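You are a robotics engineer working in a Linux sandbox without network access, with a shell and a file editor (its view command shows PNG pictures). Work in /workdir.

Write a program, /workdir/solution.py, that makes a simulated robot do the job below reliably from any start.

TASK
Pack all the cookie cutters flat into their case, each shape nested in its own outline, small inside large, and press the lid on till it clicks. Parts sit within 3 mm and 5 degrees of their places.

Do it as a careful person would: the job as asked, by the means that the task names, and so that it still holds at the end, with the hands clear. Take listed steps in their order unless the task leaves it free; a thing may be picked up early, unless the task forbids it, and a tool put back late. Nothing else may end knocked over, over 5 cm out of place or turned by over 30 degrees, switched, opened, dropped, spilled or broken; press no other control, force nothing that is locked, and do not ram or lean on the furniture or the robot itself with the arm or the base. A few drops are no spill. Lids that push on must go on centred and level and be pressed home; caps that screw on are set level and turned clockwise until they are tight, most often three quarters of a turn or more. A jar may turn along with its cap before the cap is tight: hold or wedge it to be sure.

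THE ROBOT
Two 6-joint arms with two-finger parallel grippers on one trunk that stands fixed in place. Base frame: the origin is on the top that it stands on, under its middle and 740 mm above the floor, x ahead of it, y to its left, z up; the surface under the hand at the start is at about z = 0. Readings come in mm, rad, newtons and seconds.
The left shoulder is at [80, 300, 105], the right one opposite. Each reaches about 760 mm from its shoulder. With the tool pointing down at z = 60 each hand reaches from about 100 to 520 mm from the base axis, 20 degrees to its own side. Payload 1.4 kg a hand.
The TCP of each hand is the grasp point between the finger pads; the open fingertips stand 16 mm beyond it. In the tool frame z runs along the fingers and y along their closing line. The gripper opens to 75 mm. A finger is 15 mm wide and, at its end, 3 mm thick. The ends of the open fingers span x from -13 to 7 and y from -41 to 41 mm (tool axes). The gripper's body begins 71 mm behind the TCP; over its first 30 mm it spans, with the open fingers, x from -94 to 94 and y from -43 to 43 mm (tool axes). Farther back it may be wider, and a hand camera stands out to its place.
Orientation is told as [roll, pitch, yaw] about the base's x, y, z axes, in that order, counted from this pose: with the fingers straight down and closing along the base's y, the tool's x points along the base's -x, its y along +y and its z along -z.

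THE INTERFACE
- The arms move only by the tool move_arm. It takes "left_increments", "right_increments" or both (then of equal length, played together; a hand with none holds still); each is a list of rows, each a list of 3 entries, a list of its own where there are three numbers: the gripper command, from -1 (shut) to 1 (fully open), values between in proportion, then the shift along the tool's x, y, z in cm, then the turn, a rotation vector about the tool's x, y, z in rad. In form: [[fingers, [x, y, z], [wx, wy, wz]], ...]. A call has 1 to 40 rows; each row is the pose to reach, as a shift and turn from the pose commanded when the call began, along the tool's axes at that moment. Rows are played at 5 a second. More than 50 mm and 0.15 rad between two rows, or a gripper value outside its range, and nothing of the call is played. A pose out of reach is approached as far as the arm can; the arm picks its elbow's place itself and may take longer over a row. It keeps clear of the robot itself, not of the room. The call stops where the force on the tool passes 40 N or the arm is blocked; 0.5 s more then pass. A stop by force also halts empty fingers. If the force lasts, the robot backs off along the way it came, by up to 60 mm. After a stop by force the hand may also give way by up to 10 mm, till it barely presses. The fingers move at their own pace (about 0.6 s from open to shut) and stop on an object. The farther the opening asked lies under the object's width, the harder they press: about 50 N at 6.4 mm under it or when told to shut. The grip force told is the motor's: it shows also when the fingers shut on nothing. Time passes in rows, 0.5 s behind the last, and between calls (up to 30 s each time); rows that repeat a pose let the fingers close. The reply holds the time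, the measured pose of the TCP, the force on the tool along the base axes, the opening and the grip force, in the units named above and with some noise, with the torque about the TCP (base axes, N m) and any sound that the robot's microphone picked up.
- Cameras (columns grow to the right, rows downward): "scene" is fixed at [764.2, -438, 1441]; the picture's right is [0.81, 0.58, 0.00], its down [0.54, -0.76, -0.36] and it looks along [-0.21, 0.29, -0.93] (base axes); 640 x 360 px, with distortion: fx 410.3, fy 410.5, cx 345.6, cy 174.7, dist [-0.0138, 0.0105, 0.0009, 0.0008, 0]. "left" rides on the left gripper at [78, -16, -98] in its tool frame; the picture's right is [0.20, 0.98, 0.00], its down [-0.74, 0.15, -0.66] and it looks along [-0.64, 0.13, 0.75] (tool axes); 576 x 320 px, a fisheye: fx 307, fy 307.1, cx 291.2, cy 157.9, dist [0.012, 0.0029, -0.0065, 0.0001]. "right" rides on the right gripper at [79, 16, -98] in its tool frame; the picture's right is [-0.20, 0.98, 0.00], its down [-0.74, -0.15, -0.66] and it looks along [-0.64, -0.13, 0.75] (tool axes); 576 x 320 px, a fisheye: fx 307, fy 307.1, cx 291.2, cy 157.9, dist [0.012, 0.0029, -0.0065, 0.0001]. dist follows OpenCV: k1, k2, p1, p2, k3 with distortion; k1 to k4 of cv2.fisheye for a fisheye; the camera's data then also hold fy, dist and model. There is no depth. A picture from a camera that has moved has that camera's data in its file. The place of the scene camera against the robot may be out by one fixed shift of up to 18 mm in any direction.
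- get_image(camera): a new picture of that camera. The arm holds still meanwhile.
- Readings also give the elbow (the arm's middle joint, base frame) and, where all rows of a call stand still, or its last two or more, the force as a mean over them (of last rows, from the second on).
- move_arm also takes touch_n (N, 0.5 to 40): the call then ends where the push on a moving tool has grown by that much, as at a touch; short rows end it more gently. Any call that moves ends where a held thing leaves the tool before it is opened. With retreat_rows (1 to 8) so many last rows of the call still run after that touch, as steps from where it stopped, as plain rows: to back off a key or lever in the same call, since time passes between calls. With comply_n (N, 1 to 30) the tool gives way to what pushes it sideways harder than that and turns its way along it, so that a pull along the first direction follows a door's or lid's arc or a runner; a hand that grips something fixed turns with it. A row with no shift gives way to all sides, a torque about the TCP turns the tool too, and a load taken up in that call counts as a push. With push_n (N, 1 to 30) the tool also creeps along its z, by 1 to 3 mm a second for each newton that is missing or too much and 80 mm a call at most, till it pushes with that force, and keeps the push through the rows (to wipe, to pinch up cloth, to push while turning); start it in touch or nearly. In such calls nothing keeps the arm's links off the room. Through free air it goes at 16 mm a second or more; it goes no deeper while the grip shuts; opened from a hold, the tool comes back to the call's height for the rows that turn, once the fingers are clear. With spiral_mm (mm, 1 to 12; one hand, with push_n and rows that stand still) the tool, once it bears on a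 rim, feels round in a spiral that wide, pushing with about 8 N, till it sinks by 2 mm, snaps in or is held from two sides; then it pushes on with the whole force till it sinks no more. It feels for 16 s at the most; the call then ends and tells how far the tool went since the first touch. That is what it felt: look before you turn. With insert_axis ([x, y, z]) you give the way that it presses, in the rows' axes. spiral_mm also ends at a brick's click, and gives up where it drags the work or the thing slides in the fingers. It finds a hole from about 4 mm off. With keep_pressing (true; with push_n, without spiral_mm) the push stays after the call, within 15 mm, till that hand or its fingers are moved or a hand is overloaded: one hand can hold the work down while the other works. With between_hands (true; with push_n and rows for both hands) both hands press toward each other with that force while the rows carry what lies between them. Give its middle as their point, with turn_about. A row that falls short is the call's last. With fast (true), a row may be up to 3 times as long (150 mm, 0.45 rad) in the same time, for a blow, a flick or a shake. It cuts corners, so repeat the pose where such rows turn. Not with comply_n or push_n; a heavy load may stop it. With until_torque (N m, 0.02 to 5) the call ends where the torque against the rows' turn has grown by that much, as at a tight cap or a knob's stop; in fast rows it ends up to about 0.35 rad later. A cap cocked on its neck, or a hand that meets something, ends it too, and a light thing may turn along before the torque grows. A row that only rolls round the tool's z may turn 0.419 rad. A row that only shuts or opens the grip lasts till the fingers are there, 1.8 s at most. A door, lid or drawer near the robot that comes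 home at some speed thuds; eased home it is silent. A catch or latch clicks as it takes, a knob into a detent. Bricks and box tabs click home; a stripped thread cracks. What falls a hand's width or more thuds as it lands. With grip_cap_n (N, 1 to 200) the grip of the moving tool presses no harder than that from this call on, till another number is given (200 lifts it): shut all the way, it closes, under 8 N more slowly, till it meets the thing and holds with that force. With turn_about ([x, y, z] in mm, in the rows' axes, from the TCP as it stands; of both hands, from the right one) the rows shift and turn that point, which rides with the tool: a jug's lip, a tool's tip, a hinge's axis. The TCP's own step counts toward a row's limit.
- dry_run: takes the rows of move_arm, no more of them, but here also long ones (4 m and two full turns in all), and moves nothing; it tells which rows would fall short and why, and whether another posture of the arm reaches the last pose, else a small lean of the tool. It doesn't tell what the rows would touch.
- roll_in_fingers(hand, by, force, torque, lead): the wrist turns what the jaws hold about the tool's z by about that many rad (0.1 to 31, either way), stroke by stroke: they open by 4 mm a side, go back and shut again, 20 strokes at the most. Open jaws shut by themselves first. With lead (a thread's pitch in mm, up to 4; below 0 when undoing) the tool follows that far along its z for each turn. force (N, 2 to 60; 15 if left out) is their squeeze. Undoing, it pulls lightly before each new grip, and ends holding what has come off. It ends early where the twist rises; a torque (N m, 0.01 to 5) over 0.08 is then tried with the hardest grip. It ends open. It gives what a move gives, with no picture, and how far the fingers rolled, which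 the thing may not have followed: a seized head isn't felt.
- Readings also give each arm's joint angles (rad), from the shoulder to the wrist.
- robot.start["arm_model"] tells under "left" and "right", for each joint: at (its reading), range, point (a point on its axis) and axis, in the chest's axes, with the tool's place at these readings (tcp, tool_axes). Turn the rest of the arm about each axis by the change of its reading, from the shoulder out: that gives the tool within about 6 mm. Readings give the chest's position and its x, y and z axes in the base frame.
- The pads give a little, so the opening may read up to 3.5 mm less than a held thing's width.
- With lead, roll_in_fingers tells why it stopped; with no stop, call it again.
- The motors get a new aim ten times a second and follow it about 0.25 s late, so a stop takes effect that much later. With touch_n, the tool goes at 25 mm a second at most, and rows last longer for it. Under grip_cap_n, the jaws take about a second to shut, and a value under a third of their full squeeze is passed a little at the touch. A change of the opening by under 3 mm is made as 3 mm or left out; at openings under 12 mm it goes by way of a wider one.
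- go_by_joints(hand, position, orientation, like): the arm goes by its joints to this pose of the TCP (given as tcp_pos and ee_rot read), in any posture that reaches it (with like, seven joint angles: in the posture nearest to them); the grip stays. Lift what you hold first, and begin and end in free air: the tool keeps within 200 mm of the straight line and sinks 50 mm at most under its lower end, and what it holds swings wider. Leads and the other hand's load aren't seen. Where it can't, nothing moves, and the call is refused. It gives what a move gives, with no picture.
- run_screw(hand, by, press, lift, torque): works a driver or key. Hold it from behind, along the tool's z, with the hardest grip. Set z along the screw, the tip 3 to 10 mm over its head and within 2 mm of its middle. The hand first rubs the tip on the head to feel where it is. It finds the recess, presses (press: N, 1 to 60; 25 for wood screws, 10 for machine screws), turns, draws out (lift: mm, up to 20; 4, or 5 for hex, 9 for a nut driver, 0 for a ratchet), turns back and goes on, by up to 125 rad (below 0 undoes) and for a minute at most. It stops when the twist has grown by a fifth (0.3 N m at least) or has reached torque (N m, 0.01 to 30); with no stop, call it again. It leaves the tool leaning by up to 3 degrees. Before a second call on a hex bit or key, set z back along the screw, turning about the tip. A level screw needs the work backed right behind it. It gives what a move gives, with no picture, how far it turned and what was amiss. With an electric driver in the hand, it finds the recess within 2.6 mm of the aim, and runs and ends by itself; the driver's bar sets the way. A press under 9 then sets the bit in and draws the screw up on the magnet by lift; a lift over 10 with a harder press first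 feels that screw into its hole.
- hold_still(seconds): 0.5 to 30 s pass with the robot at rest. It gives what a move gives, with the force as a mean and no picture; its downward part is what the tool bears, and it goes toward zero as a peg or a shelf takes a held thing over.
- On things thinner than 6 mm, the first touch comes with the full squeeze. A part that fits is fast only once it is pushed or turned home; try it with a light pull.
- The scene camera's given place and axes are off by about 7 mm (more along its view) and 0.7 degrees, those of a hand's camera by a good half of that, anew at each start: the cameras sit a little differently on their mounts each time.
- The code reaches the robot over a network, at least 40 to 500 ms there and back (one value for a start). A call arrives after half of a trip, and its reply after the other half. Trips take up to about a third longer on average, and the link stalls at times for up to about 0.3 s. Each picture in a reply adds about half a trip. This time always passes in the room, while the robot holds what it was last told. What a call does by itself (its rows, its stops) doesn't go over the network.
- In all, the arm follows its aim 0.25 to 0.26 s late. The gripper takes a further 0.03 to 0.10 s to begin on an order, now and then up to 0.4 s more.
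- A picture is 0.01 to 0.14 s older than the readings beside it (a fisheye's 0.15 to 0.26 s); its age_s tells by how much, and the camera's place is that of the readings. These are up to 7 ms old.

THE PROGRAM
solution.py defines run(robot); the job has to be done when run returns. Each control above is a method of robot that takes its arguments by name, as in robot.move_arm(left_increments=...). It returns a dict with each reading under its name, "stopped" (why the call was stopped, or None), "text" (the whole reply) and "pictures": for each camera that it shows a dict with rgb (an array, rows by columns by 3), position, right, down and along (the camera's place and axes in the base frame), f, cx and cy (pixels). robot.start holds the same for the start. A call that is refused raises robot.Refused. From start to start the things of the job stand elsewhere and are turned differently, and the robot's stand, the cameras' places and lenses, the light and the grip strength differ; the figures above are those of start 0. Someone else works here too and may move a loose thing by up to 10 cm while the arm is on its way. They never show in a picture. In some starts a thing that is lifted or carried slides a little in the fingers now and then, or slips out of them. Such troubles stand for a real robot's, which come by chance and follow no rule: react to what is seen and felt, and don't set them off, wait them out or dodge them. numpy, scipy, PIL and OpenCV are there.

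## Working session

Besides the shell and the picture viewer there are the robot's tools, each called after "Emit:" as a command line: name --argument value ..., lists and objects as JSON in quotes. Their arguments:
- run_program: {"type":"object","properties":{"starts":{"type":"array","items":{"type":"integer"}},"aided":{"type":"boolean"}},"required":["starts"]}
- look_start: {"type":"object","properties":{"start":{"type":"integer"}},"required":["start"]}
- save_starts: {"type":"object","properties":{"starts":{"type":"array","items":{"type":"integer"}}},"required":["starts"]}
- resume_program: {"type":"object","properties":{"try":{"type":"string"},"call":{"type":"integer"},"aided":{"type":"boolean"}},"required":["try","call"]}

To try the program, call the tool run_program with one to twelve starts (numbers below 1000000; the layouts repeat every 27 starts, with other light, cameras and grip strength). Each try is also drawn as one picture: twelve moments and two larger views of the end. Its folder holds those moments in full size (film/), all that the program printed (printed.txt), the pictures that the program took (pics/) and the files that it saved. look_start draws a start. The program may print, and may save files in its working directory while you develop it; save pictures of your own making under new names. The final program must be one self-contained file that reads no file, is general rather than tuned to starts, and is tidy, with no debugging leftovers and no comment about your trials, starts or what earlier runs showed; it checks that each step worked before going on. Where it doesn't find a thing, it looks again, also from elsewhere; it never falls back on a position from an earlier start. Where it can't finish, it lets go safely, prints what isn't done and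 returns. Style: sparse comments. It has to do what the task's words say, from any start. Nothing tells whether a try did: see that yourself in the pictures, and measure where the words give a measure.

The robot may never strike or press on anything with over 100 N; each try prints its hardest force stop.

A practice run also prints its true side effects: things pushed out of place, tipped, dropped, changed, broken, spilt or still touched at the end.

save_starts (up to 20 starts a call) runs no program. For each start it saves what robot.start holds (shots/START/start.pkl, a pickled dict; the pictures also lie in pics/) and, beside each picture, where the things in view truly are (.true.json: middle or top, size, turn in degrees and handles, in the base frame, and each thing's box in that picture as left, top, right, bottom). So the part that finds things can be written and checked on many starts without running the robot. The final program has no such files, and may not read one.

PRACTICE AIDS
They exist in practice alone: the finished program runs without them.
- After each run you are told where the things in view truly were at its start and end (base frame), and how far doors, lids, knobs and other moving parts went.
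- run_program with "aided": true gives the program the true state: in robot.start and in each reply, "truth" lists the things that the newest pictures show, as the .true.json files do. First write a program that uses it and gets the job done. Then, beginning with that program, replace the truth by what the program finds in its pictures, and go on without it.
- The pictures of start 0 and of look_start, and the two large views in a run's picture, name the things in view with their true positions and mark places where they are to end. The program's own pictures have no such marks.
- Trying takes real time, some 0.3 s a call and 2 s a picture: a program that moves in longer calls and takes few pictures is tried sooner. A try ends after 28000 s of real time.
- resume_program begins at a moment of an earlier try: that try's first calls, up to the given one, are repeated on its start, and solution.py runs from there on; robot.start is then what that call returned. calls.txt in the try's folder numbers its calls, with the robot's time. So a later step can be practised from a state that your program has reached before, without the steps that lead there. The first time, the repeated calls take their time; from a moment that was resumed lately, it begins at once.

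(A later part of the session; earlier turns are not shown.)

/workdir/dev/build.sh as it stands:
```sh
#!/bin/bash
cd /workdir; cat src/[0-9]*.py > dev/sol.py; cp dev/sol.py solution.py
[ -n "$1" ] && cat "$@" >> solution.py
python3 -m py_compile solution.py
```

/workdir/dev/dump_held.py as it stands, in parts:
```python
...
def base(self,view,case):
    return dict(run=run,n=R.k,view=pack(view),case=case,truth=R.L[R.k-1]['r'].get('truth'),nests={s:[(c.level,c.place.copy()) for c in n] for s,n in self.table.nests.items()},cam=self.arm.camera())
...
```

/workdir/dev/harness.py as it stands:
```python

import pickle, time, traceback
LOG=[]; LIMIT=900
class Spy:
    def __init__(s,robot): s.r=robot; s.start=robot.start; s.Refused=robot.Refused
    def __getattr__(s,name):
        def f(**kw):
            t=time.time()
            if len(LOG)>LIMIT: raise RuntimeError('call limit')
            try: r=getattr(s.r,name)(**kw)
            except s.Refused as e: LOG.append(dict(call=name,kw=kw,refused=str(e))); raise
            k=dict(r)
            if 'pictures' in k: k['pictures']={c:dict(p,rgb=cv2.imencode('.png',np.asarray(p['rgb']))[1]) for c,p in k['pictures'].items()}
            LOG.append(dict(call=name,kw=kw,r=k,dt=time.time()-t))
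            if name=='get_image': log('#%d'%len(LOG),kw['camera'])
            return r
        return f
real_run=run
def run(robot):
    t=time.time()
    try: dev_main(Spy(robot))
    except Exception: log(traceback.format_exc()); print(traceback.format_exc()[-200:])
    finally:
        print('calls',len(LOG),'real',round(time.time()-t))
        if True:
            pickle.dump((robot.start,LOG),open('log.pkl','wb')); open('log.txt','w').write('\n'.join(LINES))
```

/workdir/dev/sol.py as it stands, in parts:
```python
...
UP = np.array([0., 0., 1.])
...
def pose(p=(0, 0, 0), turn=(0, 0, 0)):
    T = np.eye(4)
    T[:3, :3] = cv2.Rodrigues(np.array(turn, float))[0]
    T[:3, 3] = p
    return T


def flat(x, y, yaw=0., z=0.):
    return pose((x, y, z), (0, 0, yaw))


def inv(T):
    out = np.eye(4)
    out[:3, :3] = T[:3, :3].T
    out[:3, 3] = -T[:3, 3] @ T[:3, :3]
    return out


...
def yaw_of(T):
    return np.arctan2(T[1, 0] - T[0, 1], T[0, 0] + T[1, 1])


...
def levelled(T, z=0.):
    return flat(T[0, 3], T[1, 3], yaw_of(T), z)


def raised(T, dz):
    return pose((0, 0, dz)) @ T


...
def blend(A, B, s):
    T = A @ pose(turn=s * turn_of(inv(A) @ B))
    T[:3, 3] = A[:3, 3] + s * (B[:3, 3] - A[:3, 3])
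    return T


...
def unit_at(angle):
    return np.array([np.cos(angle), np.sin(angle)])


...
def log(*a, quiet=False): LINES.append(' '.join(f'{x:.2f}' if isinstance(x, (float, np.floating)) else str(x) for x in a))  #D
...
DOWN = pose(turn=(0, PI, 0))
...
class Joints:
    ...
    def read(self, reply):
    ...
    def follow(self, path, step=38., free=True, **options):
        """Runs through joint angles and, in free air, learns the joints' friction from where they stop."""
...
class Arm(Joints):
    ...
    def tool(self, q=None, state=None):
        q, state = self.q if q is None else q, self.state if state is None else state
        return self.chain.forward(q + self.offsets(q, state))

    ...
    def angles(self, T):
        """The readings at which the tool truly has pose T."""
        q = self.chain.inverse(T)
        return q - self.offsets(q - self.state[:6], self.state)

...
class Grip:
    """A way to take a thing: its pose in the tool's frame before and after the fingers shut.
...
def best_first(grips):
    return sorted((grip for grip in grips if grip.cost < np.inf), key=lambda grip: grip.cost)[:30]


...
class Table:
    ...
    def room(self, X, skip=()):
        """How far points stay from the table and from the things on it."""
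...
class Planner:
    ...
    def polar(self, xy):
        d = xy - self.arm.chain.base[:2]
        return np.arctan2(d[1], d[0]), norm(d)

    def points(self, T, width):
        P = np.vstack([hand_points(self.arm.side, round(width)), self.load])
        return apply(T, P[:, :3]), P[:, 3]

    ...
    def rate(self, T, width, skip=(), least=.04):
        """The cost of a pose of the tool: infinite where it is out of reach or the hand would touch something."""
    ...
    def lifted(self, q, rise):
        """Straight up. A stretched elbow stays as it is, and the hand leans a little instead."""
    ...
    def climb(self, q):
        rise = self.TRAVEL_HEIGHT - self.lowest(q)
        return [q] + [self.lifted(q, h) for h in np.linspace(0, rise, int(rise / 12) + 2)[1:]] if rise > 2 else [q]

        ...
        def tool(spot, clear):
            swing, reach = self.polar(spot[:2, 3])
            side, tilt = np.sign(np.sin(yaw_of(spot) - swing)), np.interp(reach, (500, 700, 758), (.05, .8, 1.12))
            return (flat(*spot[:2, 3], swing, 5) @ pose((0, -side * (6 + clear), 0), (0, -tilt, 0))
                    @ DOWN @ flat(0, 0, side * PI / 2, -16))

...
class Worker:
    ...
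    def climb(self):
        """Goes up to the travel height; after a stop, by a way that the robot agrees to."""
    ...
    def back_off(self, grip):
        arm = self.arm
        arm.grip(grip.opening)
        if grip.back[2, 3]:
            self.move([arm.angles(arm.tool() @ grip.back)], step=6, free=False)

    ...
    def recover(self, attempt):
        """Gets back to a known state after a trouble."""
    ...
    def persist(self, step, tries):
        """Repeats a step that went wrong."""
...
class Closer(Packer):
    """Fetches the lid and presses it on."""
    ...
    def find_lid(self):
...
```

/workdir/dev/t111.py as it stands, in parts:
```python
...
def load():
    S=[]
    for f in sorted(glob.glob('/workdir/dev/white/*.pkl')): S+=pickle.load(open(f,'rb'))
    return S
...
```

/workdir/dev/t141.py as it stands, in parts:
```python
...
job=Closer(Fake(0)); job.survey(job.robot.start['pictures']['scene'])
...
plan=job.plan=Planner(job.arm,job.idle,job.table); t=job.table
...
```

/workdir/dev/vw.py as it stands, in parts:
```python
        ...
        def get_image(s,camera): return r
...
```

```bash
cd /workdir; for s in 221 26 0; do echo == $s; grep -E "^(TRIAL|  p|TROUBLE|STOP)" runs/066_start$s/log.txt | cut -c1-170 | head -34; done
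```

```text
== 221
TRIAL edge 8 R 697.90 tilt 0.50 gap 18.90 tips [[-2.6, 108.5, 5.9], [3.7, 93.3, 15.0]]
  pressed [[-5.2, 110.6, 1.3], [1.4, 95.2, 10.2]] [0. 0.] [-6.4, -0.9, 9.8]
  pull 12 tool -1.79 lid 0.00 [[-5.7, 111.2, 2.2], [0.4, 96.5, 11.5]] [5.5, 2.3, 4.4]
  pull 26 tool -10.85 lid 0.00 [[-10.7, 118.2, 2.1], [-4.7, 103.8, 11.7]] [8.2, 4.0, 4.7]
TRIAL side 8 R 699.20 tilt 0.79 gap 36.60 tips [[-117.4, 0.4, 12.0], [-82.3, 6.5, 20.3]]
  pressed [[-119.6, 3.3, 5.8], [-84.3, 9.4, 13.8]] [0. 0.] [-3.6, -0.8, 10.5]
  pull 12 tool -5.26 lid 0.00 [[-121.0, 8.1, 7.3], [-85.8, 14.4, 15.7]] [6.3, 0.8, 5.7]
  pull 26 tool -20.05 lid 0.00 [[-129.5, 20.4, 7.0], [-94.3, 26.5, 15.3]] [5.8, 1.4, 6.0]
TRIAL knob 8 R 696.22 tilt 1.23 gap 17.90 tips [[-4.4, 5.2, 28.5], [-1.1, 0.1, 45.3]]
STOP : [297.0, -251.1, 247.1] right joints allow a turn about the tool's z of: [0.349, -3.665] chest position: [0.1, -0.1, 104.9] chest axes: [[1.0, 0.0, 0.0], [0.0, 1.0,
  pressed [[-4.1, 4.5, 28.9], [-0.8, -0.5, 45.8]] [0. 0.] [0.0, -1.1, 1.0]
STOP : [297.0, -251.0, 247.9] right joints allow a turn about the tool's z of: [0.349, -3.665] chest position: [0.1, -0.1, 104.9] chest axes: [[1.0, 0.0, 0.0], [0.0, 1.0,
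  pull 12 tool -3.02 lid 0.00 [[-4.9, 7.0, 28.6], [-1.9, 2.6, 45.7]] [-1.1, -0.4, 0.2]
STOP : [292.0, -253.0, 255.9] right joints allow a turn about the tool's z of: [0.349, -3.665] chest position: [0.1, -0.1, 104.9] chest axes: [[1.0, 0.0, 0.0], [0.0, 1.0,
  pull 26 tool -18.26 lid 0.00 [[-12.6, 20.8, 17.5], [-9.3, 15.8, 34.1]] [0.9, 0.0, 1.1]
TRIAL edge 4 R 696.54 tilt 0.50 gap 18.90 tips [[-1.5, 108.1, 6.3], [4.7, 92.7, 15.4]]
  pressed [[-2.9, 109.3, 3.5], [3.4, 93.8, 12.6]] [0. 0.] [-1.0, -1.3, 5.6]
  pull 12 tool -5.42 lid -0.96 [[-5.9, 112.1, 4.5], [0.3, 96.8, 13.9]] [8.6, 3.7, 2.4]
  pull 26 tool -17.55 lid -2.20 [[-11.8, 121.0, 4.4], [-5.7, 106.0, 13.8]] [8.9, 3.1, 2.1]
TRIAL side 14 R 697.89 tilt 0.79 gap 36.70 tips [[-117.8, 2.1, 12.0], [-82.4, 7.0, 20.3]]
STOP : [302.0, -263.1, 243.9] right joints allow a turn about the tool's z of: [1.571, -2.443] chest position: [0.1, -0.1, 104.9] chest axes: [[1.0, 0.0, 0.0001], [0.0, 1
  pressed [[-118.9, 4.5, 9.0], [-83.5, 9.4, 17.1]] [0. 0.] [1.2, -0.2, 1.7]
STOP : [299.0, -263.0, 248.0] right joints allow a turn about the tool's z of: [1.571, -2.443] chest position: [0.1, -0.1, 104.9] chest axes: [[1.0, 0.0, 0.0], [0.0, 1.0,
  pull 12 tool 7.48 lid 0.00 [[-113.5, -2.0, 8.3], [-78.3, 3.4, 17.2]] [0.5, 0.4, 1.4]
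STOP : [291.0, -265.0, 261.0] right joints allow a turn about the tool's z of: [1.571, -2.443] chest position: [0.1, -0.1, 104.9] chest axes: [[1.0, -0.0001, 0.0], [0.000
  pull 26 tool -4.84 lid 0.00 [[-120.9, 8.1, 8.0], [-85.6, 13.3, 16.8]] [0.1, 0.5, 1.1]
TRIAL knob 14 R 694.82 tilt 1.22 gap 18.00 tips [[-3.9, 4.9, 28.4], [-0.5, -0.3, 45.3]]
STOP : [298.1, -250.0, 246.1] right joints allow a turn about the tool's z of: [0.349, -3.665] chest position: [0.1, -0.1, 104.9] chest axes: [[1.0, -0.0001, 0.0], [0.000
  pressed [[-3.9, 4.6, 26.8], [-0.7, -0.2, 44.2]] [1. 0.] [-0.4, 0.4, 0.2]
STOP : [298.1, -250.0, 246.1] right joints allow a turn about the tool's z of: [0.349, -3.665] chest position: [0.1, -0.1, 104.9] chest axes: [[1.0, -0.0001, 0.0], [0.000
  pull 12 tool -1.73 lid 0.00 [[-3.6, 7.5, 27.6], [-0.6, 3.2, 45.0]] [0.5, -0.7, 0.7]
STOP : [295.0, -251.0, 251.9] right joints allow a turn about the tool's z of: [0.349, -3.665] chest position: [0.1, -0.1, 104.9] chest axes: [[1.0, 0.0, 0.0], [0.0, 1.0,
  pull 26 tool -13.57 lid 0.00 [[-7.7, 18.8, 24.8], [-4.8, 14.6, 42.3]] [-1.4, 0.3, 0.0]
TRIAL edge 14 R 696.44 tilt 0.50 gap 19.00 tips [[-2.0, 109.0, 6.3], [4.0, 93.5, 15.5]]
== 26
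TRIAL edge 8 R 760.37 tilt 0.78 gap 12.40 tips [[-98.2, 4.9, 17.2], [-105.9, 9.2, 8.5]]
  pressed [[-101.2, 7.7, 7.8], [-109.1, 12.3, -0.8]] [1. 0.] [-2.7, 0.3, 10.2]
  pull 12 tool -4.78 lid -0.99 [[-104.5, 10.9, 9.6], [-112.1, 15.3, 0.8]] [6.8, 0.5, 3.8]
  pull 26 tool -16.71 lid -0.99 [[-113.8, 18.7, 9.4], [-120.9, 22.8, 0.9]] [9.3, 1.7, 4.0]
TRIAL side 8 R 763.60 tilt 0.90 gap 33.20 tips [[-112.0, -7.1, 9.0], [-86.3, 12.0, 17.9]]
STOP : [319.0, -289.0, 217.1] right joints allow a turn about the tool's z of: [1.571, -2.443] chest position: [-0.1, 0.0, 104.9] chest axes: [[1.0, 0.0, 0.0], [0.0, 1.0,
  pressed [[-107.7, -11.6, 8.4], [-82.2, 7.7, 17.4]] [0. 0.] [-1.6, -0.8, 1.1]
  pull 12 tool -11.26 lid 0.00 [[-117.1, -5.3, 5.6], [-91.3, 14.0, 14.6]] [6.7, 0.3, 6.7]
  pull 26 tool -24.65 lid 0.00 [[-126.3, 4.6, 5.2], [-100.7, 24.0, 14.4]] [6.6, 0.7, 6.4]
TRIAL knob 8 R 760.61 tilt 1.21 gap 18.50 tips [[-0.2, 1.4, 44.1], [-5.5, 5.2, 26.8]]
STOP : [323.0, -238.0, 188.0] right joints allow a turn about the tool's z of: [3.491, -0.524] chest position: [-0.1, 0.0, 104.9] chest axes: [[1.0, 0.0, 0.0], [0.0, 1.0,
  pressed [[0.6, 0.8, 43.9], [-4.3, 4.3, 26.0]] [2. 1.] [-0.8, 0.0, 1.8]
STOP : [323.0, -238.1, 190.1] right joints allow a turn about the tool's z of: [3.491, -0.524] chest position: [-0.1, 0.0, 104.9] chest axes: [[1.0, 0.0, 0.0], [0.0, 1.0,
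  pull 12 tool -1.44 lid 0.00 [[-2.9, 2.6, 44.1], [-6.9, 5.5, 26.1]] [-2.3, -0.4, 1.6]
  pull 26 tool -26.53 lid -1.14 [[-20.4, 18.9, 29.2], [-25.3, 22.6, 12.5]] [8.8, 2.0, 3.9]
TRIAL edge 4 R 763.79 tilt 0.80 gap 12.60 tips [[-96.1, 2.1, 14.7], [-103.9, 6.1, 5.7]]
  pressed [[-96.9, 3.5, 10.1], [-104.8, 7.5, 1.1]] [0. 0.] [-1.0, -0.4, 6.1]
  pull 12 tool -5.28 lid 0.00 [[-100.9, 6.8, 12.9], [-108.4, 10.6, 3.9]] [7.8, 0.8, 1.4]
  pull 26 tool -21.66 lid 0.00 [[-113.1, 17.9, 12.4], [-120.7, 21.8, 3.4]] [8.8, 1.1, 2.0]
TRIAL side 14 R 769.59 tilt 0.80 gap 36.80 tips [[-87.0, 84.6, 18.4], [-75.3, 118.3, 9.7]]
STOP : [294.0, -243.0, 249.9] right joints allow a turn about the tool's z of: [2.269, -1.745] chest position: [-0.1, 0.0, 104.9] chest axes: [[1.0, 0.0, 0.0001], [0.0, 1
  pressed [[-84.0, 81.0, 16.9], [-71.9, 114.8, 7.9]] [0. 0.] [-0.9, 0.2, 1.7]
STOP : [290.0, -242.9, 256.0] right joints allow a turn about the tool's z of: [2.269, -1.745] chest position: [-0.1, 0.0, 104.9] chest axes: [[1.0, 0.0, 0.0001], [0.0, 1
  pull 12 tool -4.40 lid 0.00 [[-88.0, 82.8, 16.3], [-76.2, 116.4, 7.1]] [-0.5, 0.5, 3.5]
STOP : [281.0, -245.1, 267.8] right joints allow a turn about the tool's z of: [2.443, -1.745] chest position: [-0.1, 0.0, 104.9] chest axes: [[1.0, 0.0, 0.0001], [0.0, 1
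  pull 26 tool -15.37 lid 0.00 [[-98.0, 87.6, 16.7], [-86.3, 121.1, 7.0]] [-1.3, 0.2, 3.1]
TRIAL knob 14 R 763.96 tilt 1.30 gap 18.30 tips [[0.4, 1.6, 45.0], [-3.5, 4.5, 27.4]]
STOP : [326.0, -235.2, 177.9] right joints allow a turn about the tool's z of: [3.491, -0.524] chest position: [-0.1, 0.0, 104.9] chest axes: [[1.0, -0.0001, 0.0], [0.000
  pressed [[-0.9, 3.3, 43.7], [-4.2, 5.8, 26.0]] [2. 1.] [-10.1, -2.6, 1.9]
STOP : [325.9, -235.0, 176.0] right joints allow a turn about the tool's z of: [3.491, -0.524] chest position: [-0.1, 0.0, 104.9] chest axes: [[1.0, 0.0, 0.0], [0.0, 1.0,
  pull 12 tool 0.39 lid 0.00 [[-2.6, 4.2, 44.9], [-5.4, 6.4, 27.0]] [-3.9, -0.3, 0.7]
STOP : [322.7, -235.1, 188.0] right joints allow a turn about the tool's z of: [3.491, -0.524] chest position: [-0.1, 0.0, 104.9] chest axes: [[1.0, 0.0, 0.0], [0.0, 1.0,
  pull 26 tool -9.40 lid 0.00 [[-11.3, 9.0, 42.2], [-14.0, 11.1, 24.9]] [-1.7, -1.6, 1.0]
TROUBLE the fingers did not get down beside the lid
== 0
TROUBLE the fingers did not get down beside the lid
TRIAL side 8 R 800.88 tilt 0.89 gap 33.50 tips [[-86.7, 76.7, 24.0], [-91.6, 108.9, 16.2]]
STOP : [313.1, -213.1, 197.1] right joints allow a turn about the tool's z of: [2.443, -1.571] chest position: [-0.1, 0.0, 105.0] chest axes: [[1.0, 0.0, 0.0], [0.0, 1.0,
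  pressed [[-84.5, 76.3, 18.6], [-89.3, 108.5, 10.7]] [0. 0.] [5.9, 1.3, 1.0]
  pull 12 tool -8.94 lid 0.00 [[-93.3, 77.8, 16.0], [-98.0, 110.0, 7.9]] [7.3, 1.8, 7.6]
  pull 26 tool -17.00 lid 0.00 [[-100.1, 82.4, 15.9], [-104.9, 114.5, 7.7]] [9.0, 3.7, 3.8]
TRIAL edge 4 R 793.54 tilt 0.89 gap 12.00 tips [[-104.9, 2.4, 6.9], [-97.5, 1.0, 16.2]]
  pressed [[-107.1, 2.8, 3.3], [-99.8, 1.4, 12.1]] [0. 0.] [-5.3, -0.8, 7.7]
  pull 12 tool -8.88 lid 0.00 [[-115.4, 4.5, 4.5], [-108.4, 3.2, 13.5]] [9.7, 3.3, 2.1]
  pull 26 tool -19.74 lid 0.00 [[-125.8, 7.6, 4.7], [-118.8, 6.4, 13.7]] [7.4, 2.7, 1.1]
TRIAL side 14 R 802.11 tilt 0.90 gap 33.50 tips [[-84.0, 80.1, 21.7], [-88.1, 112.2, 13.3]]
STOP : [314.9, -207.0, 184.0] right joints allow a turn about the tool's z of: [2.443, -1.571] chest position: [-0.1, 0.0, 105.0] chest axes: [[1.0, 0.0, 0.0], [0.0, 1.0,
  pressed [[-77.9, 79.3, 7.7], [-82.0, 111.4, -0.9]] [0. 0.] [1.0, 0.4, 0.9]
STOP : [312.0, -208.1, 195.8] right joints allow a turn about the tool's z of: [2.443, -1.571] chest position: [-0.1, 0.0, 105.0] chest axes: [[1.0, 0.0, 0.0], [0.0, 1.0,
  pull 12 tool 5.62 lid 0.00 [[-72.4, 77.2, 18.5], [-76.0, 109.3, 9.4]] [7.9, 3.1, 1.2]
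STOP : [288.9, -214.8, 244.0] right joints allow a turn about the tool's z of: [2.443, -1.571] chest position: [-0.1, 0.0, 105.0] chest axes: [[1.0, 0.0, 0.0], [0.0, 1.0,
  pull 26 tool -20.45 lid 0.00 [[-97.3, 84.3, 17.9], [-101.4, 116.2, 8.4]] [2.8, 1.2, 1.2]
TRIAL edge 14 R 796.84 tilt 0.89 gap 11.80 tips [[-104.9, 2.2, 6.7], [-97.6, 0.8, 15.8]]
STOP : [316.0, -274.9, 221.0] right joints allow a turn about the tool's z of: [0.524, -3.491] chest position: [-0.1, 0.0, 105.0] chest axes: [[1.0, 0.0, 0.0], [0.0, 1.0,
  pressed [[-105.5, 4.4, 4.8], [-98.4, 3.0, 13.7]] [0. 0.] [-0.1, -0.1, 1.0]
STOP : [313.1, -275.0, 226.0] right joints allow a turn about the tool's z of: [0.524, -3.491] chest position: [-0.1, 0.0, 105.0] chest axes: [[1.0, 0.0, 0.0], [0.0, 1.0,
  pull 12 tool -0.04 lid 0.00 [[-105.0, 4.8, 4.7], [-98.1, 3.6, 13.9]] [2.3, -0.3, 0.5]
STOP : [307.9, -276.0, 236.3] right joints allow a turn about the tool's z of: [0.524, -3.491] chest position: [-0.1, 0.0, 105.0] chest axes: [[1.0, 0.0, 0.0], [0.0, 1.0,
  pull 26 tool -3.00 lid 0.00 [[-107.8, 3.3, 5.1], [-101.3, 2.2, 14.6]] [0.8, 0.4, 1.7]
```

```bash
cd /workdir; python3 - <<'EOF'
import pickle
st,L=pickle.load(open('runs/066_start221/log.pkl','rb'))
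n=0
for k,e in enumerate(L):
    r=e.get('r',{})
    if e['call']=='move_arm' and (r.get('stopped') or 'short' in r.get('text','') or 'out of reach' in r.get('text','')):
        t=r['text']; print(k,r['stopped'],'|',' '.join(l for l in t.splitlines() if 'short' in l or 'reach' in l)[:300], r['right_joint angles']); n+=1
        if n>5: break
EOF
grep -E "^(TRIAL|  p|TROUBLE)" runs/066_start26/log.txt | cut -c1-170 | tail -5;grep -E "^(TRIAL|  p|TROUBLE)" runs/066_start221/log.txt | cut -c1-170 | tail -8
```

```text
89 stopped in row 13 (right hand): the arm was blocked (hand on something outside); the commanded pose is now the measured one |  [0.204, 1.002, 0.0, 1.349, -0.419, 1.45, 1.571]
91 stopped in row 24 (right hand): the arm was blocked (hand on something outside); the commanded pose is now the measured one |  [0.204, 1.0, 0.0, 1.393, -0.496, 1.454, 1.571]
93 stopped in row 18 (right hand): the force on the tool passed its limit at 40 N (the readings are from after the stop); the commanded pose is now the measured one |  [0.202, 0.963, 0.0, 1.471, -0.494, 1.45, 1.566]
136 stopped in row 17 (right hand): the arm was blocked (hand on something outside); the commanded pose is now the measured one |  [0.154, 1.016, 0.0, 0.888, 0.475, 1.58, 0.394]
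138 stopped in row 24 (right hand): the arm was blocked (hand on something outside); the commanded pose is now the measured one |  [0.152, 0.998, 0.0, 0.96, 0.361, 1.578, 0.398]
140 stopped in row 24 (right hand): the arm was blocked (hand on something outside); the commanded pose is now the measured one |  [0.148, 0.941, 0.0, 1.066, 0.318, 1.578, 0.398]
TROUBLE the fingers did not get down beside the lid
TRIAL knob 4 R 768.49 tilt 1.30 gap 18.30 tips [[0.1, 1.6, 44.5], [-3.8, 4.5, 26.9]]
  pressed [[0.4, 1.7, 41.6], [-3.6, 4.8, 23.6]] [0. 0.] [-0.6, 0.9, 5.2]
  pull 12 tool -10.32 lid 0.00 [[-8.2, 7.4, 43.1], [-12.1, 10.4, 25.1]] [8.0, 2.4, 1.4]
  pull 26 tool -26.39 lid -8.21 [[-14.7, 12.0, 34.6], [-18.7, 15.1, 17.5]] [9.9, 1.8, 0.7]
TRIAL edge 14 R 696.44 tilt 0.50 gap 19.00 tips [[-2.0, 109.0, 6.3], [4.0, 93.5, 15.5]]
  pressed [[-3.1, 110.2, 4.9], [3.0, 94.7, 13.9]] [0. 0.] [-1.5, 0.0, 3.6]
  pull 12 tool -0.60 lid 0.00 [[-3.5, 110.1, 4.5], [2.4, 94.8, 14.0]] [-0.7, -1.2, 2.7]
  pull 26 tool -1.81 lid 0.00 [[-4.9, 109.8, 4.7], [0.8, 94.7, 14.8]] [-1.6, -0.8, 2.7]
TRIAL knob 4 R 696.20 tilt 1.23 gap 18.40 tips [[-4.2, 4.8, 28.4], [-0.9, -0.5, 45.7]]
  pressed [[-4.7, 5.0, 26.1], [-1.3, -0.3, 43.5]] [0. 0.] [-2.8, -0.1, 5.3]
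  pull 12 tool -11.37 lid 0.00 [[-10.2, 14.7, 26.5], [-6.8, 9.7, 44.0]] [5.7, 1.0, 0.3]
  pull 26 tool -27.75 lid -0.96 [[-19.0, 27.7, 17.4], [-15.5, 22.5, 34.2]] [5.7, 2.5, 0.1]
```

```bash
cd /workdir; dev/build.sh; cd dev; sed -n 1,25p t141.py; cat > t148.py <<'EOF'
exec(open('t141.py').read().split('for dist in')[0])
def best(roll,tilt,depth,z,yaw):
    for d in range(820,600,-2):
        place=flat(*job.arm.chain.base[:2]+d*unit_at(.24),.24+yaw); t.lid=place
        for side in (-1,1):
            T=flat(*place[:2,3],.24,z)@pose(turn=(0,-tilt,0))@DOWN@flat(0,0,side*roll,depth-16)
            if plan.rate(T,50,['knob'],.03)<np.inf: return d
    return 0
for roll in (0,.3,.5,.65,.8,1.0):
    print(roll,[(tilt,best(roll,tilt,5,37,0),best(roll,tilt,5,37,.78)) for tilt in (.8,.9,1.,1.05,1.1,1.15,1.2,1.25,1.3)])
EOF
python3 t148.py; python3 - <<'EOF'
import json,glob,numpy as np
for s in range(27):
    for f in glob.glob(f'/workdir/shots/{s}/pics/*scene*.true.json'):
        d=json.load(open(f)); T=d if isinstance(d,list) else d.get('things',d)
        l=[t for t in T if 'lid' in t['name']]; c=[t for t in T if t['name']=='cookie cutter case']
        if not l or not c: print(s,'-'); continue
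        p=np.array(l[0]['centre'][:2]); print(s,p,l[0]['yaw'],'L %.0f R %.0f'%(np.hypot(*(p-[60,300])),np.hypot(*(p-[60,-300]))),'case',c[0]['centre'][:2])
EOF
```

```text
import pickle,time,sys
from sol import *
import sol
class Fake:
    def __init__(s,n): s.start=pickle.load(open(f'/workdir/shots/{n}/start.pkl','rb'))
job=Closer(Fake(0)); job.survey(job.robot.start['pictures']['scene'])
job.arm,job.idle=job.idle,job.arm; job.main=job.arm
job.idle.q=job.idle.angles(hand_pose(235,300,100,0,0))
plan=job.plan=Planner(job.arm,job.idle,job.table); t=job.table
t.case=flat(458,-198,-PI/4); t.loose=[]
for dist in (750,765,775,790):
  for yaw in np.arange(6)*PI/12:
    sw=.24; place=flat(*job.arm.chain.base[:2]+dist*unit_at(sw),sw+yaw); out=[]; t0=time.time()
    for k in range(14):
        t.lid=place
        if plan.knob_pinches(place,True): out.append('pinch'); break
        p=next(plan.lid_pushes(place),None)
        if p is None: out.append('none'); break
        place=p[1]; out.append(f'{len(p[0])-2}0>{plan.polar(place[:2,3])[1]:.0f}/{np.degrees(wrap(yaw_of(place)-plan.polar(place[:2,3])[0],PI/2)):.0f}')
    print(dist,round(np.degrees(yaw)),*out,f'{time.time()-t0:.1f}s')
T=p[0][1] if p else None
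print(T)
0 [(0.8, 628, 628), (0.9, 688, 688), (1.0, 710, 0), (1.05, 0, 0), (1.1, 0, 0), (1.15, 0, 0), (1.2, 0, 0), (1.25, 0, 0), (1.3, 0, 0)]
0.3 [(0.8, 666, 666), (0.9, 690, 690), (1.0, 712, 712), (1.05, 722, 722), (1.1, 0, 0), (1.15, 0, 0), (1.2, 0, 0), (1.25, 0, 0), (1.3, 0, 0)]
0.5 [(0.8, 668, 668), (0.9, 692, 692), (1.0, 714, 714), (1.05, 724, 724), (1.1, 732, 732), (1.15, 742, 742), (1.2, 0, 0), (1.25, 0, 0), (1.3, 0, 0)]
0.65 [(0.8, 672, 672), (0.9, 694, 694), (1.0, 716, 716), (1.05, 726, 726), (1.1, 0, 0), (1.15, 0, 0), (1.2, 0, 0), (1.25, 0, 0), (1.3, 0, 0)]
0.8 [(0.8, 674, 674), (0.9, 0, 0), (1.0, 0, 0), (1.05, 0, 0), (1.1, 0, 0), (1.15, 0, 0), (1.2, 0, 0), (1.25, 0, 0), (1.3, 0, 0)]
1.0 [(0.8, 0, 0), (0.9, 0, 0), (1.0, 0, 0), (1.05, 0, 0), (1.1, 0, 0), (1.15, 0, 0), (1.2, 0, 0), (1.25, 0, 0), (1.3, 0, 0)]
0 [ 805. -118.] 120.0 L 854 R 767 case [438.0, -198.0]
1 [ 590. -389.] 24.0 L 869 R 537 case [320.0, -300.0]
2 [ 742. -263.] 69.0 L 884 R 683 case [438.0, -198.0]
3 [ 807. -121.] 89.0 L 857 R 768 case [438.0, -198.0]
4 -
5 [721. -90.] 75.0 L 767 R 694 case [368.0, -127.0]
6 [793.  60.] 30.0 L 771 R 817 case [500.0, -80.0]
7 -
8 [681. -60.] -38.0 L 718 R 666 case [368.0, -198.0]
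9 [ 789. -202.] -37.0 L 885 R 736 case [403.0, -163.0]
10 [ 791. -276.] 71.0 L 931 R 731 case [438.0, -198.0]
11 [ 781. -172.] -168.0 L 862 R 732 case [438.0, -198.0]
12 [ 798. -156.] 43.0 L 868 R 752 case [438.0, -198.0]
13 [ 694. -154.] -58.0 L 780 R 651 case [368.0, -127.0]
14 [ 685. -235.] -131.0 L 823 R 628 case [368.0, -127.0]
15 [-120. -189.] -111.0 L 521 R 211 case [269.0, -297.0]
16 [ 761. -124.] -64.0 L 819 R 723 case [438.0, -198.0]
17 [ 702. -578.] 35.0 L 1088 R 700 case [438.0, -198.0]
18 [ 733. -230.] -120.0 L 857 R 677 case [403.0, -233.0]
19 [ 706. -102.] -140.0 L 761 R 676 case [368.0, -127.0]
20 [668. -44.] 7.0 L 699 R 660 case [368.0, -127.0]
21 [700. -99.] -119.0 L 754 R 671 case [438.0, -198.0]
22 [ 388. -206.] 71.0 L 603 R 341 case [368.0, 198.0]
23 [ 756. -276.] -28.0 L 903 R 696 case [438.0, -198.0]
24 [-115. -159.] 165.0 L 491 R 225 case [269.0, -297.0]
25 [ 759. -208.] 85.0 L 864 R 705 case [368.0, -127.0]
26 [ 809. -181.] 135.0 L 890 R 758 case [368.0, -127.0]
```

```bash
cd /workdir/dev; cat > t148.py <<'EOF'
exec(open('t141.py').read().split('for dist in')[0])
def best(roll,tilt,depth,z,yaw):
    for d in range(820,600,-2):
        place=flat(*job.arm.chain.base[:2]+d*unit_at(.24),.24+yaw); t.lid=place
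        for side in (-1,1):
            T=flat(*place[:2,3],.24,z)@pose(turn=(0,-tilt,0))@DOWN@flat(0,0,side*roll,depth-16)
            if plan.rate(T,44,['lid'],.03)<np.inf:
                X,w=plan.points(T,44); r=t.room(X,['knob'])-w
                return d,side,round(r[:-28].min()),round(r[-28:].min())
    return 0
for roll in (.3,.5,.65,.8,1.0):
    print(roll,[(tilt,best(roll,tilt,5,38,0),best(roll,tilt,5,38,.78)) for tilt in (1.05,1.1,1.15,1.2,1.25,1.3)])
EOF
python3 t148.py; cat > m14.py <<'EOF'
LIMIT=330
def lid_truth(job):
    r=job.robot.get_image(camera='scene')
    return next(((np.array(t['centre']),t['tilt']) for t in r['truth'] if 'lid' in t['name']),(np.zeros(3),-1))
def dev_main(robot):
    global print
    import builtins; say=builtins.print; print=lambda *a:None
    job=Closer(robot); job.persist(job.prepare,3); table=job.table; res=[]
    table.loose=[]; table.list_cutters=lambda spots:None
    arm,plan=job.arm,job.plan
    try:
      for tilt,roll in [(1.25,.8),(1.2,.65),(1.15,.5),(1.05,.3),(1.28,.95)]*2:
        try:
            lid=job.find_lid()
            def grips():
                place=lid.place; swing=plan.polar(place[:2,3])[0]; found=[]
                for side in (-1,1):
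                    T=flat(0,0,swing-yaw_of(place),38)@pose(turn=(0,-tilt,0))@DOWN@flat(0,0,side*roll,5-16)
                    found.append(Grip(plan.rate(raised(place@T,4),44,['lid'],.025)+side*.5,inv(T),30,46,back=pose(-32*UP)))
                return best_first(found)
            grip=job.reach(lid,grips,job.see_lid)
            if grip is None: res.append('none'); continue
            miss=arm.miss(grip.open,lid.place)[:3]; t0=lid_truth(job)
            arm.grip(0,grip_cap_n=20); w0=arm.width; T0=arm.tool(); w1=w2=0; T1=T2=T0; t1=t2=lid_truth(job)
            swing,reach=plan.polar(lid.place[:2,3]); way=np.r_[unit_at(swing),0]
            if w0>8:
                arm.follow([plan.lifted(arm.q,10)],step=8,free=False); w1=arm.width
                arm.follow([arm.angles(pose(-way*45*s+UP*10)@T0) for s in np.linspace(0,1,7)[1:]],step=16,free=False)
                w2=arm.width; T2=arm.tool(); t2=lid_truth(job)
            log('TRIAL',tilt,roll,'R',reach,'miss',(lid.place[:3,:3]@miss)@way,miss[2],'gap',w0,w1,w2,'dz',(T2-T0)[2,3],'shut',(t1[0]-t0[0])@way,t1[0][2],t1[1],'pull',(t2[0]-t0[0])@way,t2[0][2],t2[1])
            res.append(f'{tilt}/{roll}:{w2:.0f}')
            if w2>8:
                back=flat(*way[:2]*(min(735,reach)-reach))@T0
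                arm.follow([arm.angles(blend(T2,back,s)) for s in (.25,.5,.75,1)],step=16,free=False); table.lid=levelled(arm.tool()@grip.shut)
            job.back_off(grip); job.climb()
        except Trouble as e:
            log('TROUBLE',e); res.append('T'); job.recover(1)
    finally:
      print=say; print(' '.join(res))
EOF
cd ..; dev/build.sh dev/harness.py dev/m14.py; python3 -c "import solution"
```

```text
0.3 [(1.05, (722, 1, 9, 7), (722, 1, 9, 6)), (1.1, 0, 0), (1.15, 0, 0), (1.2, 0, 0), (1.25, 0, 0), (1.3, 0, 0)]
0.5 [(1.05, (724, -1, 5, 1), (724, -1, 5, -2)), (1.1, (732, 1, 5, 9), (732, 1, 5, 9)), (1.15, (742, 1, 5, 2), (742, 1, 5, 2)), (1.2, 0, 0), (1.25, 0, 0), (1.3, 0, 0)]
0.65 [(1.05, (726, -1, 3, 5), (726, -1, 3, 5)), (1.1, (734, 1, 2, 8), (734, 1, 2, 16)), (1.15, (744, 1, 2, 8), (744, 1, 2, 10)), (1.2, (750, 1, 2, 4), (750, 1, 2, 4)), (1.25, 0, 0), (1.3, 0, 0)]
0.8 [(1.05, (728, -1, 1, 11), (728, -1, 1, 10)), (1.1, (736, -1, 0, 4), (736, -1, 0, 4)), (1.15, (746, 1, 0, 6), (746, 1, 0, 14)), (1.2, (752, 1, 0, 4), (752, 1, 0, 10)), (1.25, (760, 1, 0, 4), (760, 1, 0, 5)), (1.3, (766, 1, -1, 1), (766, 1, -1, 1))]
1.0 [(1.05, (732, -1, -1, 10), (732, -1, -1, 16)), (1.1, (740, -1, -2, 10), (740, -1, -2, 14)), (1.15, (748, -1, -2, 7), (748, -1, -2, 7)), (1.2, (756, -1, -2, 1), (756, -1, -2, 1)), (1.25, (762, 1, -2, 2), (762, 1, -2, 2)), (1.3, (768, 1, -5, -2), (768, 1, -5, -2))]
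```

Emit:
run_program --starts '[221,26,23,289]' --aided true

```text
start 221: the program ran to its end; ended at 512 s after 306 calls; force stops 0; side effects: none; picture: runs/067_start221/film.png
truly, at the start (base frame, mm): large star cutter middle [104.0, 96.0, 11.0], turned -38.0 degrees; medium star cutter middle [197.0, 108.0, 11.0], turned -48.0 degrees; small star cutter middle [428.0, 202.0, 11.0], turned -29.0 degrees; large heart cutter middle [293.0, -328.0, 11.0], turned 124.0 degrees; medium heart cutter middle [220.0, 12.0, 11.0], turned 4.0 degrees; small heart cutter middle [535.0, -23.0, 11.0], turned -62.0 degrees; large round cutter middle [380.0, -513.0, 11.0], turned 33.0 degrees; medium round cutter middle [214.0, -285.0, 11.0], turned -39.0 degrees; small round cutter middle [544.0, -289.0, 11.0], turned -28.0 degrees; tiny round cutter middle [146.0, -239.0, 11.0], turned -107.0 degrees; large square cutter middle [598.0, -428.0, 11.0], turned -106.0 degrees; medium square cutter middle [60.0, -142.0, 11.0], turned 44.0 degrees; small square cutter middle [457.0, 77.0, 11.0], turned 118.0 degrees; cutter case lid middle [721.0, -90.0, 21.0], turned 75.0 degrees; cookie cutter case middle [368.0, -127.0, 18.0], turned -45.0 degrees
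truly, at the end (base frame, mm): large star cutter middle [104.0, 96.0, 11.0], turned -38.0 degrees; medium star cutter middle [197.0, 108.0, 11.0], turned -48.0 degrees; small star cutter middle [428.0, 202.0, 11.0], turned -29.0 degrees; large heart cutter middle [293.0, -328.0, 11.0], turned 124.0 degrees; medium heart cutter middle [220.0, 12.0, 11.0], turned 4.0 degrees; small heart cutter middle [535.0, -23.0, 11.0], turned -62.0 degrees; large round cutter middle [380.0, -513.0, 11.0], turned 33.0 degrees; medium round cutter middle [214.0, -285.0, 11.0], turned -39.0 degrees; small round cutter middle [544.0, -289.0, 11.0], turned -28.0 degrees; tiny round cutter middle [146.0, -239.0, 11.0], turned -107.0 degrees; large square cutter middle [598.0, -428.0, 11.0], turned -106.0 degrees; medium square cutter middle [60.0, -142.0, 11.0], turned 44.0 degrees; small square cutter middle [457.0, 77.0, 11.0], turned 118.0 degrees; cutter case lid middle [699.0, -87.0, 21.0], turned 77.0 degrees; cookie cutter case middle [368.0, -127.0, 18.0], turned -45.0 degrees
1.25/0.8:0 1.2/0.65:26 1.15/0.5:31 1.05/0.3:32 1.28/0.95:21 1.25/0.8:24 1.2/0.65:25 1.15/0.5:32 1.05/0.3:32 1.28/0.95:21
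calls 306 real 537

start 26: the program ran to its end; ended at 189 s after 101 calls; force stops 0; side effects: none; picture: runs/067_start26/film.png
truly, at the start (base frame, mm): large star cutter middle [348.0, 142.0, 11.0], turned 92.0 degrees; medium star cutter middle [158.0, 75.0, 11.0], turned 21.0 degrees; small star cutter middle [270.0, 58.0, 11.0], turned -72.0 degrees; large heart cutter middle [250.0, -274.0, 11.0], turned -102.0 degrees; medium heart cutter middle [426.0, 33.0, 11.0], turned -79.0 degrees; small heart cutter middle [444.0, -326.0, 11.0], turned -53.0 degrees; large round cutter middle [556.0, -519.0, 11.0], turned 99.0 degrees; medium round cutter middle [192.0, -182.0, 11.0], turned 169.0 degrees; small round cutter middle [546.0, -220.0, 11.0], turned -104.0 degrees; tiny round cutter middle [304.0, 250.0, 11.0], turned -39.0 degrees; large square cutter middle [472.0, -454.0, 11.0], turned -85.0 degrees; medium square cutter middle [181.0, -72.0, 11.0], turned -140.0 degrees; small square cutter middle [143.0, 189.0, 11.0], turned 92.0 degrees; cutter case lid middle [809.0, -181.0, 21.0], turned 135.0 degrees; cookie cutter case middle [368.0, -127.0, 18.0], turned -45.0 degrees
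truly, at the end (base frame, mm): large star cutter middle [348.0, 142.0, 11.0], turned 92.0 degrees; medium star cutter middle [158.0, 75.0, 11.0], turned 21.0 degrees; small star cutter middle [270.0, 58.0, 11.0], turned -72.0 degrees; large heart cutter middle [250.0, -274.0, 11.0], turned -102.0 degrees; medium heart cutter middle [426.0, 33.0, 11.0], turned -79.0 degrees; large round cutter middle [556.0, -519.0, 11.0], turned 99.0 degrees; medium round cutter middle [192.0, -182.0, 11.0], turned 169.0 degrees; small round cutter middle [546.0, -220.0, 11.0], turned -104.0 degrees; tiny round cutter middle [304.0, 250.0, 11.0], turned -39.0 degrees; large square cutter middle [472.0, -454.0, 11.0], turned -85.0 degrees; medium square cutter middle [181.0, -72.0, 11.0], turned -140.0 degrees; small square cutter middle [143.0, 189.0, 11.0], turned 92.0 degrees; cutter case lid middle [787.0, -178.0, 21.0], turned 130.0 degrees; cookie cutter case middle [368.0, -127.0, 18.0], turned -45.0 degrees
none none none none none none none none none 1.28/0.95:20
calls 101 real 200

start 23: the program ran to its end; ended at 488 s after 303 calls; force stops 0; side effects: none; picture: runs/067_start23/film.png
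truly, at the start (base frame, mm): large star cutter middle [177.0, 65.0, 11.0], turned 7.0 degrees; medium star cutter middle [204.0, -61.0, 11.0], turned 83.0 degrees; small star cutter middle [214.0, -148.0, 11.0], turned 144.0 degrees; large heart cutter middle [540.0, -544.0, 11.0], turned 43.0 degrees; medium heart cutter middle [274.0, 13.0, 11.0], turned 59.0 degrees; small heart cutter middle [269.0, -303.0, 11.0], turned -57.0 degrees; large round cutter middle [352.0, -370.0, 11.0], turned 169.0 degrees; medium round cutter middle [471.0, 6.0, 11.0], turned 111.0 degrees; small round cutter middle [653.0, -450.0, 11.0], turned 0.0 degrees; tiny round cutter middle [94.0, -45.0, 11.0], turned -60.0 degrees; large square cutter middle [483.0, -462.0, 11.0], turned 106.0 degrees; medium square cutter middle [316.0, -91.0, 11.0], turned 94.0 degrees; small square cutter middle [267.0, 137.0, 11.0], turned -169.0 degrees; cutter case lid middle [756.0, -276.0, 21.0], turned -28.0 degrees; cookie cutter case middle [438.0, -198.0, 18.0], turned -45.0 degrees
truly, at the end (base frame, mm): large star cutter middle [177.0, 65.0, 11.0], turned 7.0 degrees; medium star cutter middle [204.0, -61.0, 11.0], turned 83.0 degrees; small star cutter middle [214.0, -148.0, 11.0], turned 144.0 degrees; large heart cutter middle [540.0, -544.0, 11.0], turned 43.0 degrees; medium heart cutter middle [274.0, 13.0, 11.0], turned 59.0 degrees; small heart cutter middle [269.0, -303.0, 11.0], turned -57.0 degrees; large round cutter middle [352.0, -370.0, 11.0], turned 169.0 degrees; medium round cutter middle [471.0, 6.0, 11.0], turned 111.0 degrees; small round cutter middle [653.0, -450.0, 11.0], turned 0.0 degrees; tiny round cutter middle [94.0, -45.0, 11.0], turned -60.0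 degrees; large square cutter middle [483.0, -462.0, 11.0], turned 106.0 degrees; medium square cutter middle [316.0, -91.0, 11.0], turned 94.0 degrees; small square cutter middle [267.0, 137.0, 11.0], turned -169.0 degrees; cutter case lid middle [744.0, -285.0, 21.0], turned -15.0 degrees; cookie cutter case middle [438.0, -198.0, 18.0], turned -45.0 degrees
1.25/0.8:23 1.2/0.65:24 1.15/0.5:32 1.05/0.3:32 1.28/0.95:22 1.25/0.8:24 1.2/0.65:25 1.15/0.5:31 1.05/0.3:32 1.28/0.95:21
calls 303 real 521

start 289: the program ran to its end; ended at 439 s after 300 calls; force stops 0; side effects: none; picture: runs/067_start289/film.png
truly, at the start (base frame, mm): large star cutter middle [340.0, 56.0, 11.0], turned 60.0 degrees; medium star cutter middle [474.0, 26.0, 11.0], turned -96.0 degrees; small star cutter middle [210.0, -12.0, 11.0], turned 170.0 degrees; large heart cutter middle [277.0, -318.0, 11.0], turned -135.0 degrees; medium heart cutter middle [194.0, 195.0, 11.0], turned -22.0 degrees; small heart cutter middle [377.0, -399.0, 11.0], turned -112.0 degrees; large round cutter middle [527.0, -457.0, 11.0], turned -2.0 degrees; medium round cutter middle [70.0, -103.0, 11.0], turned 85.0 degrees; small round cutter middle [441.0, -291.0, 11.0], turned 57.0 degrees; tiny round cutter middle [89.0, 97.0, 11.0], turned 27.0 degrees; large square cutter middle [512.0, -340.0, 11.0], turned 36.0 degrees; medium square cutter middle [135.0, -161.0, 11.0], turned 70.0 degrees; small square cutter middle [552.0, -23.0, 11.0], turned -9.0 degrees; cutter case lid middle [706.0, -102.0, 21.0], turned -140.0 degrees; cookie cutter case middle [368.0, -127.0, 18.0], turned -45.0 degrees
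truly, at the end (base frame, mm): large star cutter middle [340.0, 56.0, 11.0], turned 60.0 degrees; medium star cutter middle [474.0, 26.0, 11.0], turned -96.0 degrees; small star cutter middle [210.0, -12.0, 11.0], turned 170.0 degrees; large heart cutter middle [277.0, -318.0, 11.0], turned -135.0 degrees; medium heart cutter middle [194.0, 195.0, 11.0], turned -22.0 degrees; small heart cutter middle [377.0, -399.0, 11.0], turned -112.0 degrees; large round cutter middle [527.0, -457.0, 11.0], turned -2.0 degrees; medium round cutter middle [70.0, -103.0, 11.0], turned 85.0 degrees; small round cutter middle [441.0, -291.0, 11.0], turned 57.0 degrees; tiny round cutter middle [89.0, 97.0, 11.0], turned 27.0 degrees; large square cutter middle [512.0, -340.0, 11.0], turned 36.0 degrees; medium square cutter middle [135.0, -161.0, 11.0], turned 70.0 degrees; small square cutter middle [546.0, -20.0, 11.0], turned -18.0 degrees; cutter case lid middle [681.0, -90.0, 21.0], turned -121.0 degrees; cookie cutter case middle [368.0, -127.0, 18.0], turned -45.0 degrees
1.25/0.8:25 1.2/0.65:29 1.15/0.5:32 1.05/0.3:32 1.28/0.95:21 1.25/0.8:24 1.2/0.65:26 1.15/0.5:32 1.05/0.3:32 1.28/0.95:21
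calls 300 real 480
```

```bash
cd /workdir; for s in 221 26 23 289; do echo == $s; grep -E "^(TRIAL|TROUBLE|STOP)" runs/067_start$s/log.txt | cut -c1-150 | head -14; done
```

```text
== 221
STOP : [292.1, -250.1, 254.9] right joints allow a turn about the tool's z of: [1.222, -2.793] chest position: [0.1, -0.1, 104.9] chest axes: [[1.0, 0
TRIAL 1.25 0.80 R 697.91 miss 7.35 0.59 gap 25.30 22.30 0.00 dz 9.69 shut -0.28 21.00 0 pull -5.24 21.00 0
TRIAL 1.20 0.65 R 691.81 miss 6.86 -1.83 gap 29.80 28.60 25.80 dz 15.57 shut 0.95 21.00 0 pull -41.44 35.00 8
TRIAL 1.15 0.50 R 692.64 miss 6.43 -1.80 gap 31.50 31.50 31.30 dz 0.46 shut 0.95 21.00 0 pull -45.22 21.00 0
TRIAL 1.05 0.30 R 686.13 miss 4.14 -3.83 gap 32.10 32.10 32.10 dz 1.29 shut -0.31 21.00 0 pull -44.89 21.00 0
TRIAL 1.28 0.95 R 687.46 miss 7.69 1.55 gap 23.10 21.40 21.10 dz 8.54 shut 0.31 22.00 0 pull -43.34 28.00 4
TRIAL 1.25 0.80 R 685.83 miss 7.68 0.04 gap 25.70 24.10 23.50 dz 10.05 shut 0.00 22.00 1 pull -42.39 31.00 6
TRIAL 1.20 0.65 R 682.92 miss 6.25 -1.70 gap 29.60 26.40 25.30 dz 15.73 shut -0.31 21.00 0 pull -42.08 35.00 8
TRIAL 1.15 0.50 R 683.16 miss 6.33 -1.56 gap 31.50 31.50 31.50 dz 0.08 shut -0.32 21.00 0 pull -46.17 21.00 0
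TRIAL 1.05 0.30 R 675.50 miss 6.50 -3.22 gap 32.00 32.00 32.00 dz -0.03 shut 0.95 21.00 0 pull -44.91 21.00 0
TRIAL 1.28 0.95 R 671.62 miss 7.71 1.36 gap 23.30 21.80 21.20 dz 8.08 shut 0.31 21.00 0 pull -43.33 28.00 4
== 26
TRIAL 1.28 0.95 R 756.24 miss 7.44 0.42 gap 23.10 21.60 20.20 dz 12.57 shut 0.15 21.00 0 pull -46.62 30.00 5
STOP : [323.9, -276.9, 204.0] right hand out of reach, approached as far as the arm can: row 1 (row 1: the arm can't take that pose from this posture;
== 23
TRIAL 1.25 0.80 R 706.67 miss 8.01 -0.54 gap 26.50 24.60 23.00 dz 13.24 shut 1.04 22.00 0 pull -42.86 33.00 7
TRIAL 1.20 0.65 R 702.27 miss 6.60 -1.70 gap 27.10 24.80 24.20 dz 11.95 shut 2.08 26.00 3 pull -38.89 37.00 9
TRIAL 1.15 0.50 R 706.12 miss 5.12 -3.37 gap 31.30 31.30 31.50 dz 0.58 shut 0.00 21.00 0 pull -46.04 21.00 0
TRIAL 1.05 0.30 R 701.39 miss 7.34 -1.62 gap 32.00 32.00 32.00 dz -0.12 shut -0.08 21.00 0 pull -44.12 21.00 0
TRIAL 1.28 0.95 R 699.81 miss 9.16 2.09 gap 22.80 22.30 21.60 dz 4.99 shut 0.04 21.00 0 pull -43.85 25.00 2
TRIAL 1.25 0.80 R 698.64 miss 7.89 0.22 gap 26.00 24.80 23.70 dz 11.54 shut 1.00 22.00 0 pull -40.91 32.00 6
TRIAL 1.20 0.65 R 698.37 miss 6.06 -0.84 gap 27.60 25.30 24.80 dz 10.50 shut 1.04 24.00 2 pull -41.87 33.00 7
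TRIAL 1.15 0.50 R 700.60 miss 6.08 -3.22 gap 31.30 31.30 31.30 dz 0.98 shut -0.04 21.00 0 pull -46.95 21.00 0
TRIAL 1.05 0.30 R 695.33 miss 5.42 -2.81 gap 32.20 32.20 32.00 dz 0.17 shut -0.05 21.00 0 pull -45.09 21.00 0
TRIAL 1.28 0.95 R 691.84 miss 8.44 2.11 gap 23.00 21.90 21.40 dz 6.60 shut 0.05 21.00 0 pull -42.86 27.00 3
== 289
TRIAL 1.25 0.80 R 667.51 miss 7.28 -0.85 gap 26.70 25.20 24.60 dz 11.77 shut 0.93 22.00 0 pull -41.79 31.00 5
TRIAL 1.20 0.65 R 670.24 miss 7.36 -0.93 gap 29.70 29.70 29.40 dz 3.69 shut 0.00 21.00 0 pull -45.23 23.00 1
STOP : [281.0, -240.0, 266.0] right hand out of reach, approached as far as the arm can: row 1 (row 1: the arm can't take that pose from this posture;
TRIAL 1.15 0.50 R 665.84 miss 6.93 -2.61 gap 31.50 31.50 31.50 dz 1.98 shut 0.00 21.00 0 pull -47.73 21.00 0
TRIAL 1.05 0.30 R 664.08 miss 6.33 -2.74 gap 32.10 32.10 32.10 dz 1.14 shut 0.00 21.00 0 pull -48.05 21.00 0
TRIAL 1.28 0.95 R 659.92 miss 8.37 1.25 gap 23.10 21.90 21.30 dz 10.15 shut -0.63 21.00 0 pull -45.83 29.00 5
STOP : [279.1, -244.9, 270.0] right hand out of reach, approached as far as the arm can: row 1 (row 1: the arm can't take that pose from this posture;
TRIAL 1.25 0.80 R 658.36 miss 7.47 -0.51 gap 26.40 24.30 24.00 dz 13.15 shut 0.32 22.00 0 pull -44.87 33.00 6
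TRIAL 1.20 0.65 R 655.23 miss 5.98 -2.13 gap 29.70 29.40 26.40 dz 16.04 shut 0.32 21.00 0 pull -43.92 35.00 8
TRIAL 1.15 0.50 R 653.34 miss 6.12 -2.71 gap 31.50 31.50 31.50 dz 1.31 shut -0.33 21.00 0 pull -48.04 21.00 0
TRIAL 1.05 0.30 R 647.65 miss 6.14 -1.15 gap 32.10 32.10 32.10 dz 0.90 shut 0.34 21.00 0 pull -46.48 21.00 0
TRIAL 1.28 0.95 R 650.90 miss 8.21 1.09 gap 23.10 22.20 21.00 dz 8.78 shut 0.33 21.00 0 pull -44.53 28.00 4
STOP : [273.1, -244.0, 277.9] right hand out of reach, approached as far as the arm can: row 1 (row 1: the arm can't take that pose from this posture;
```

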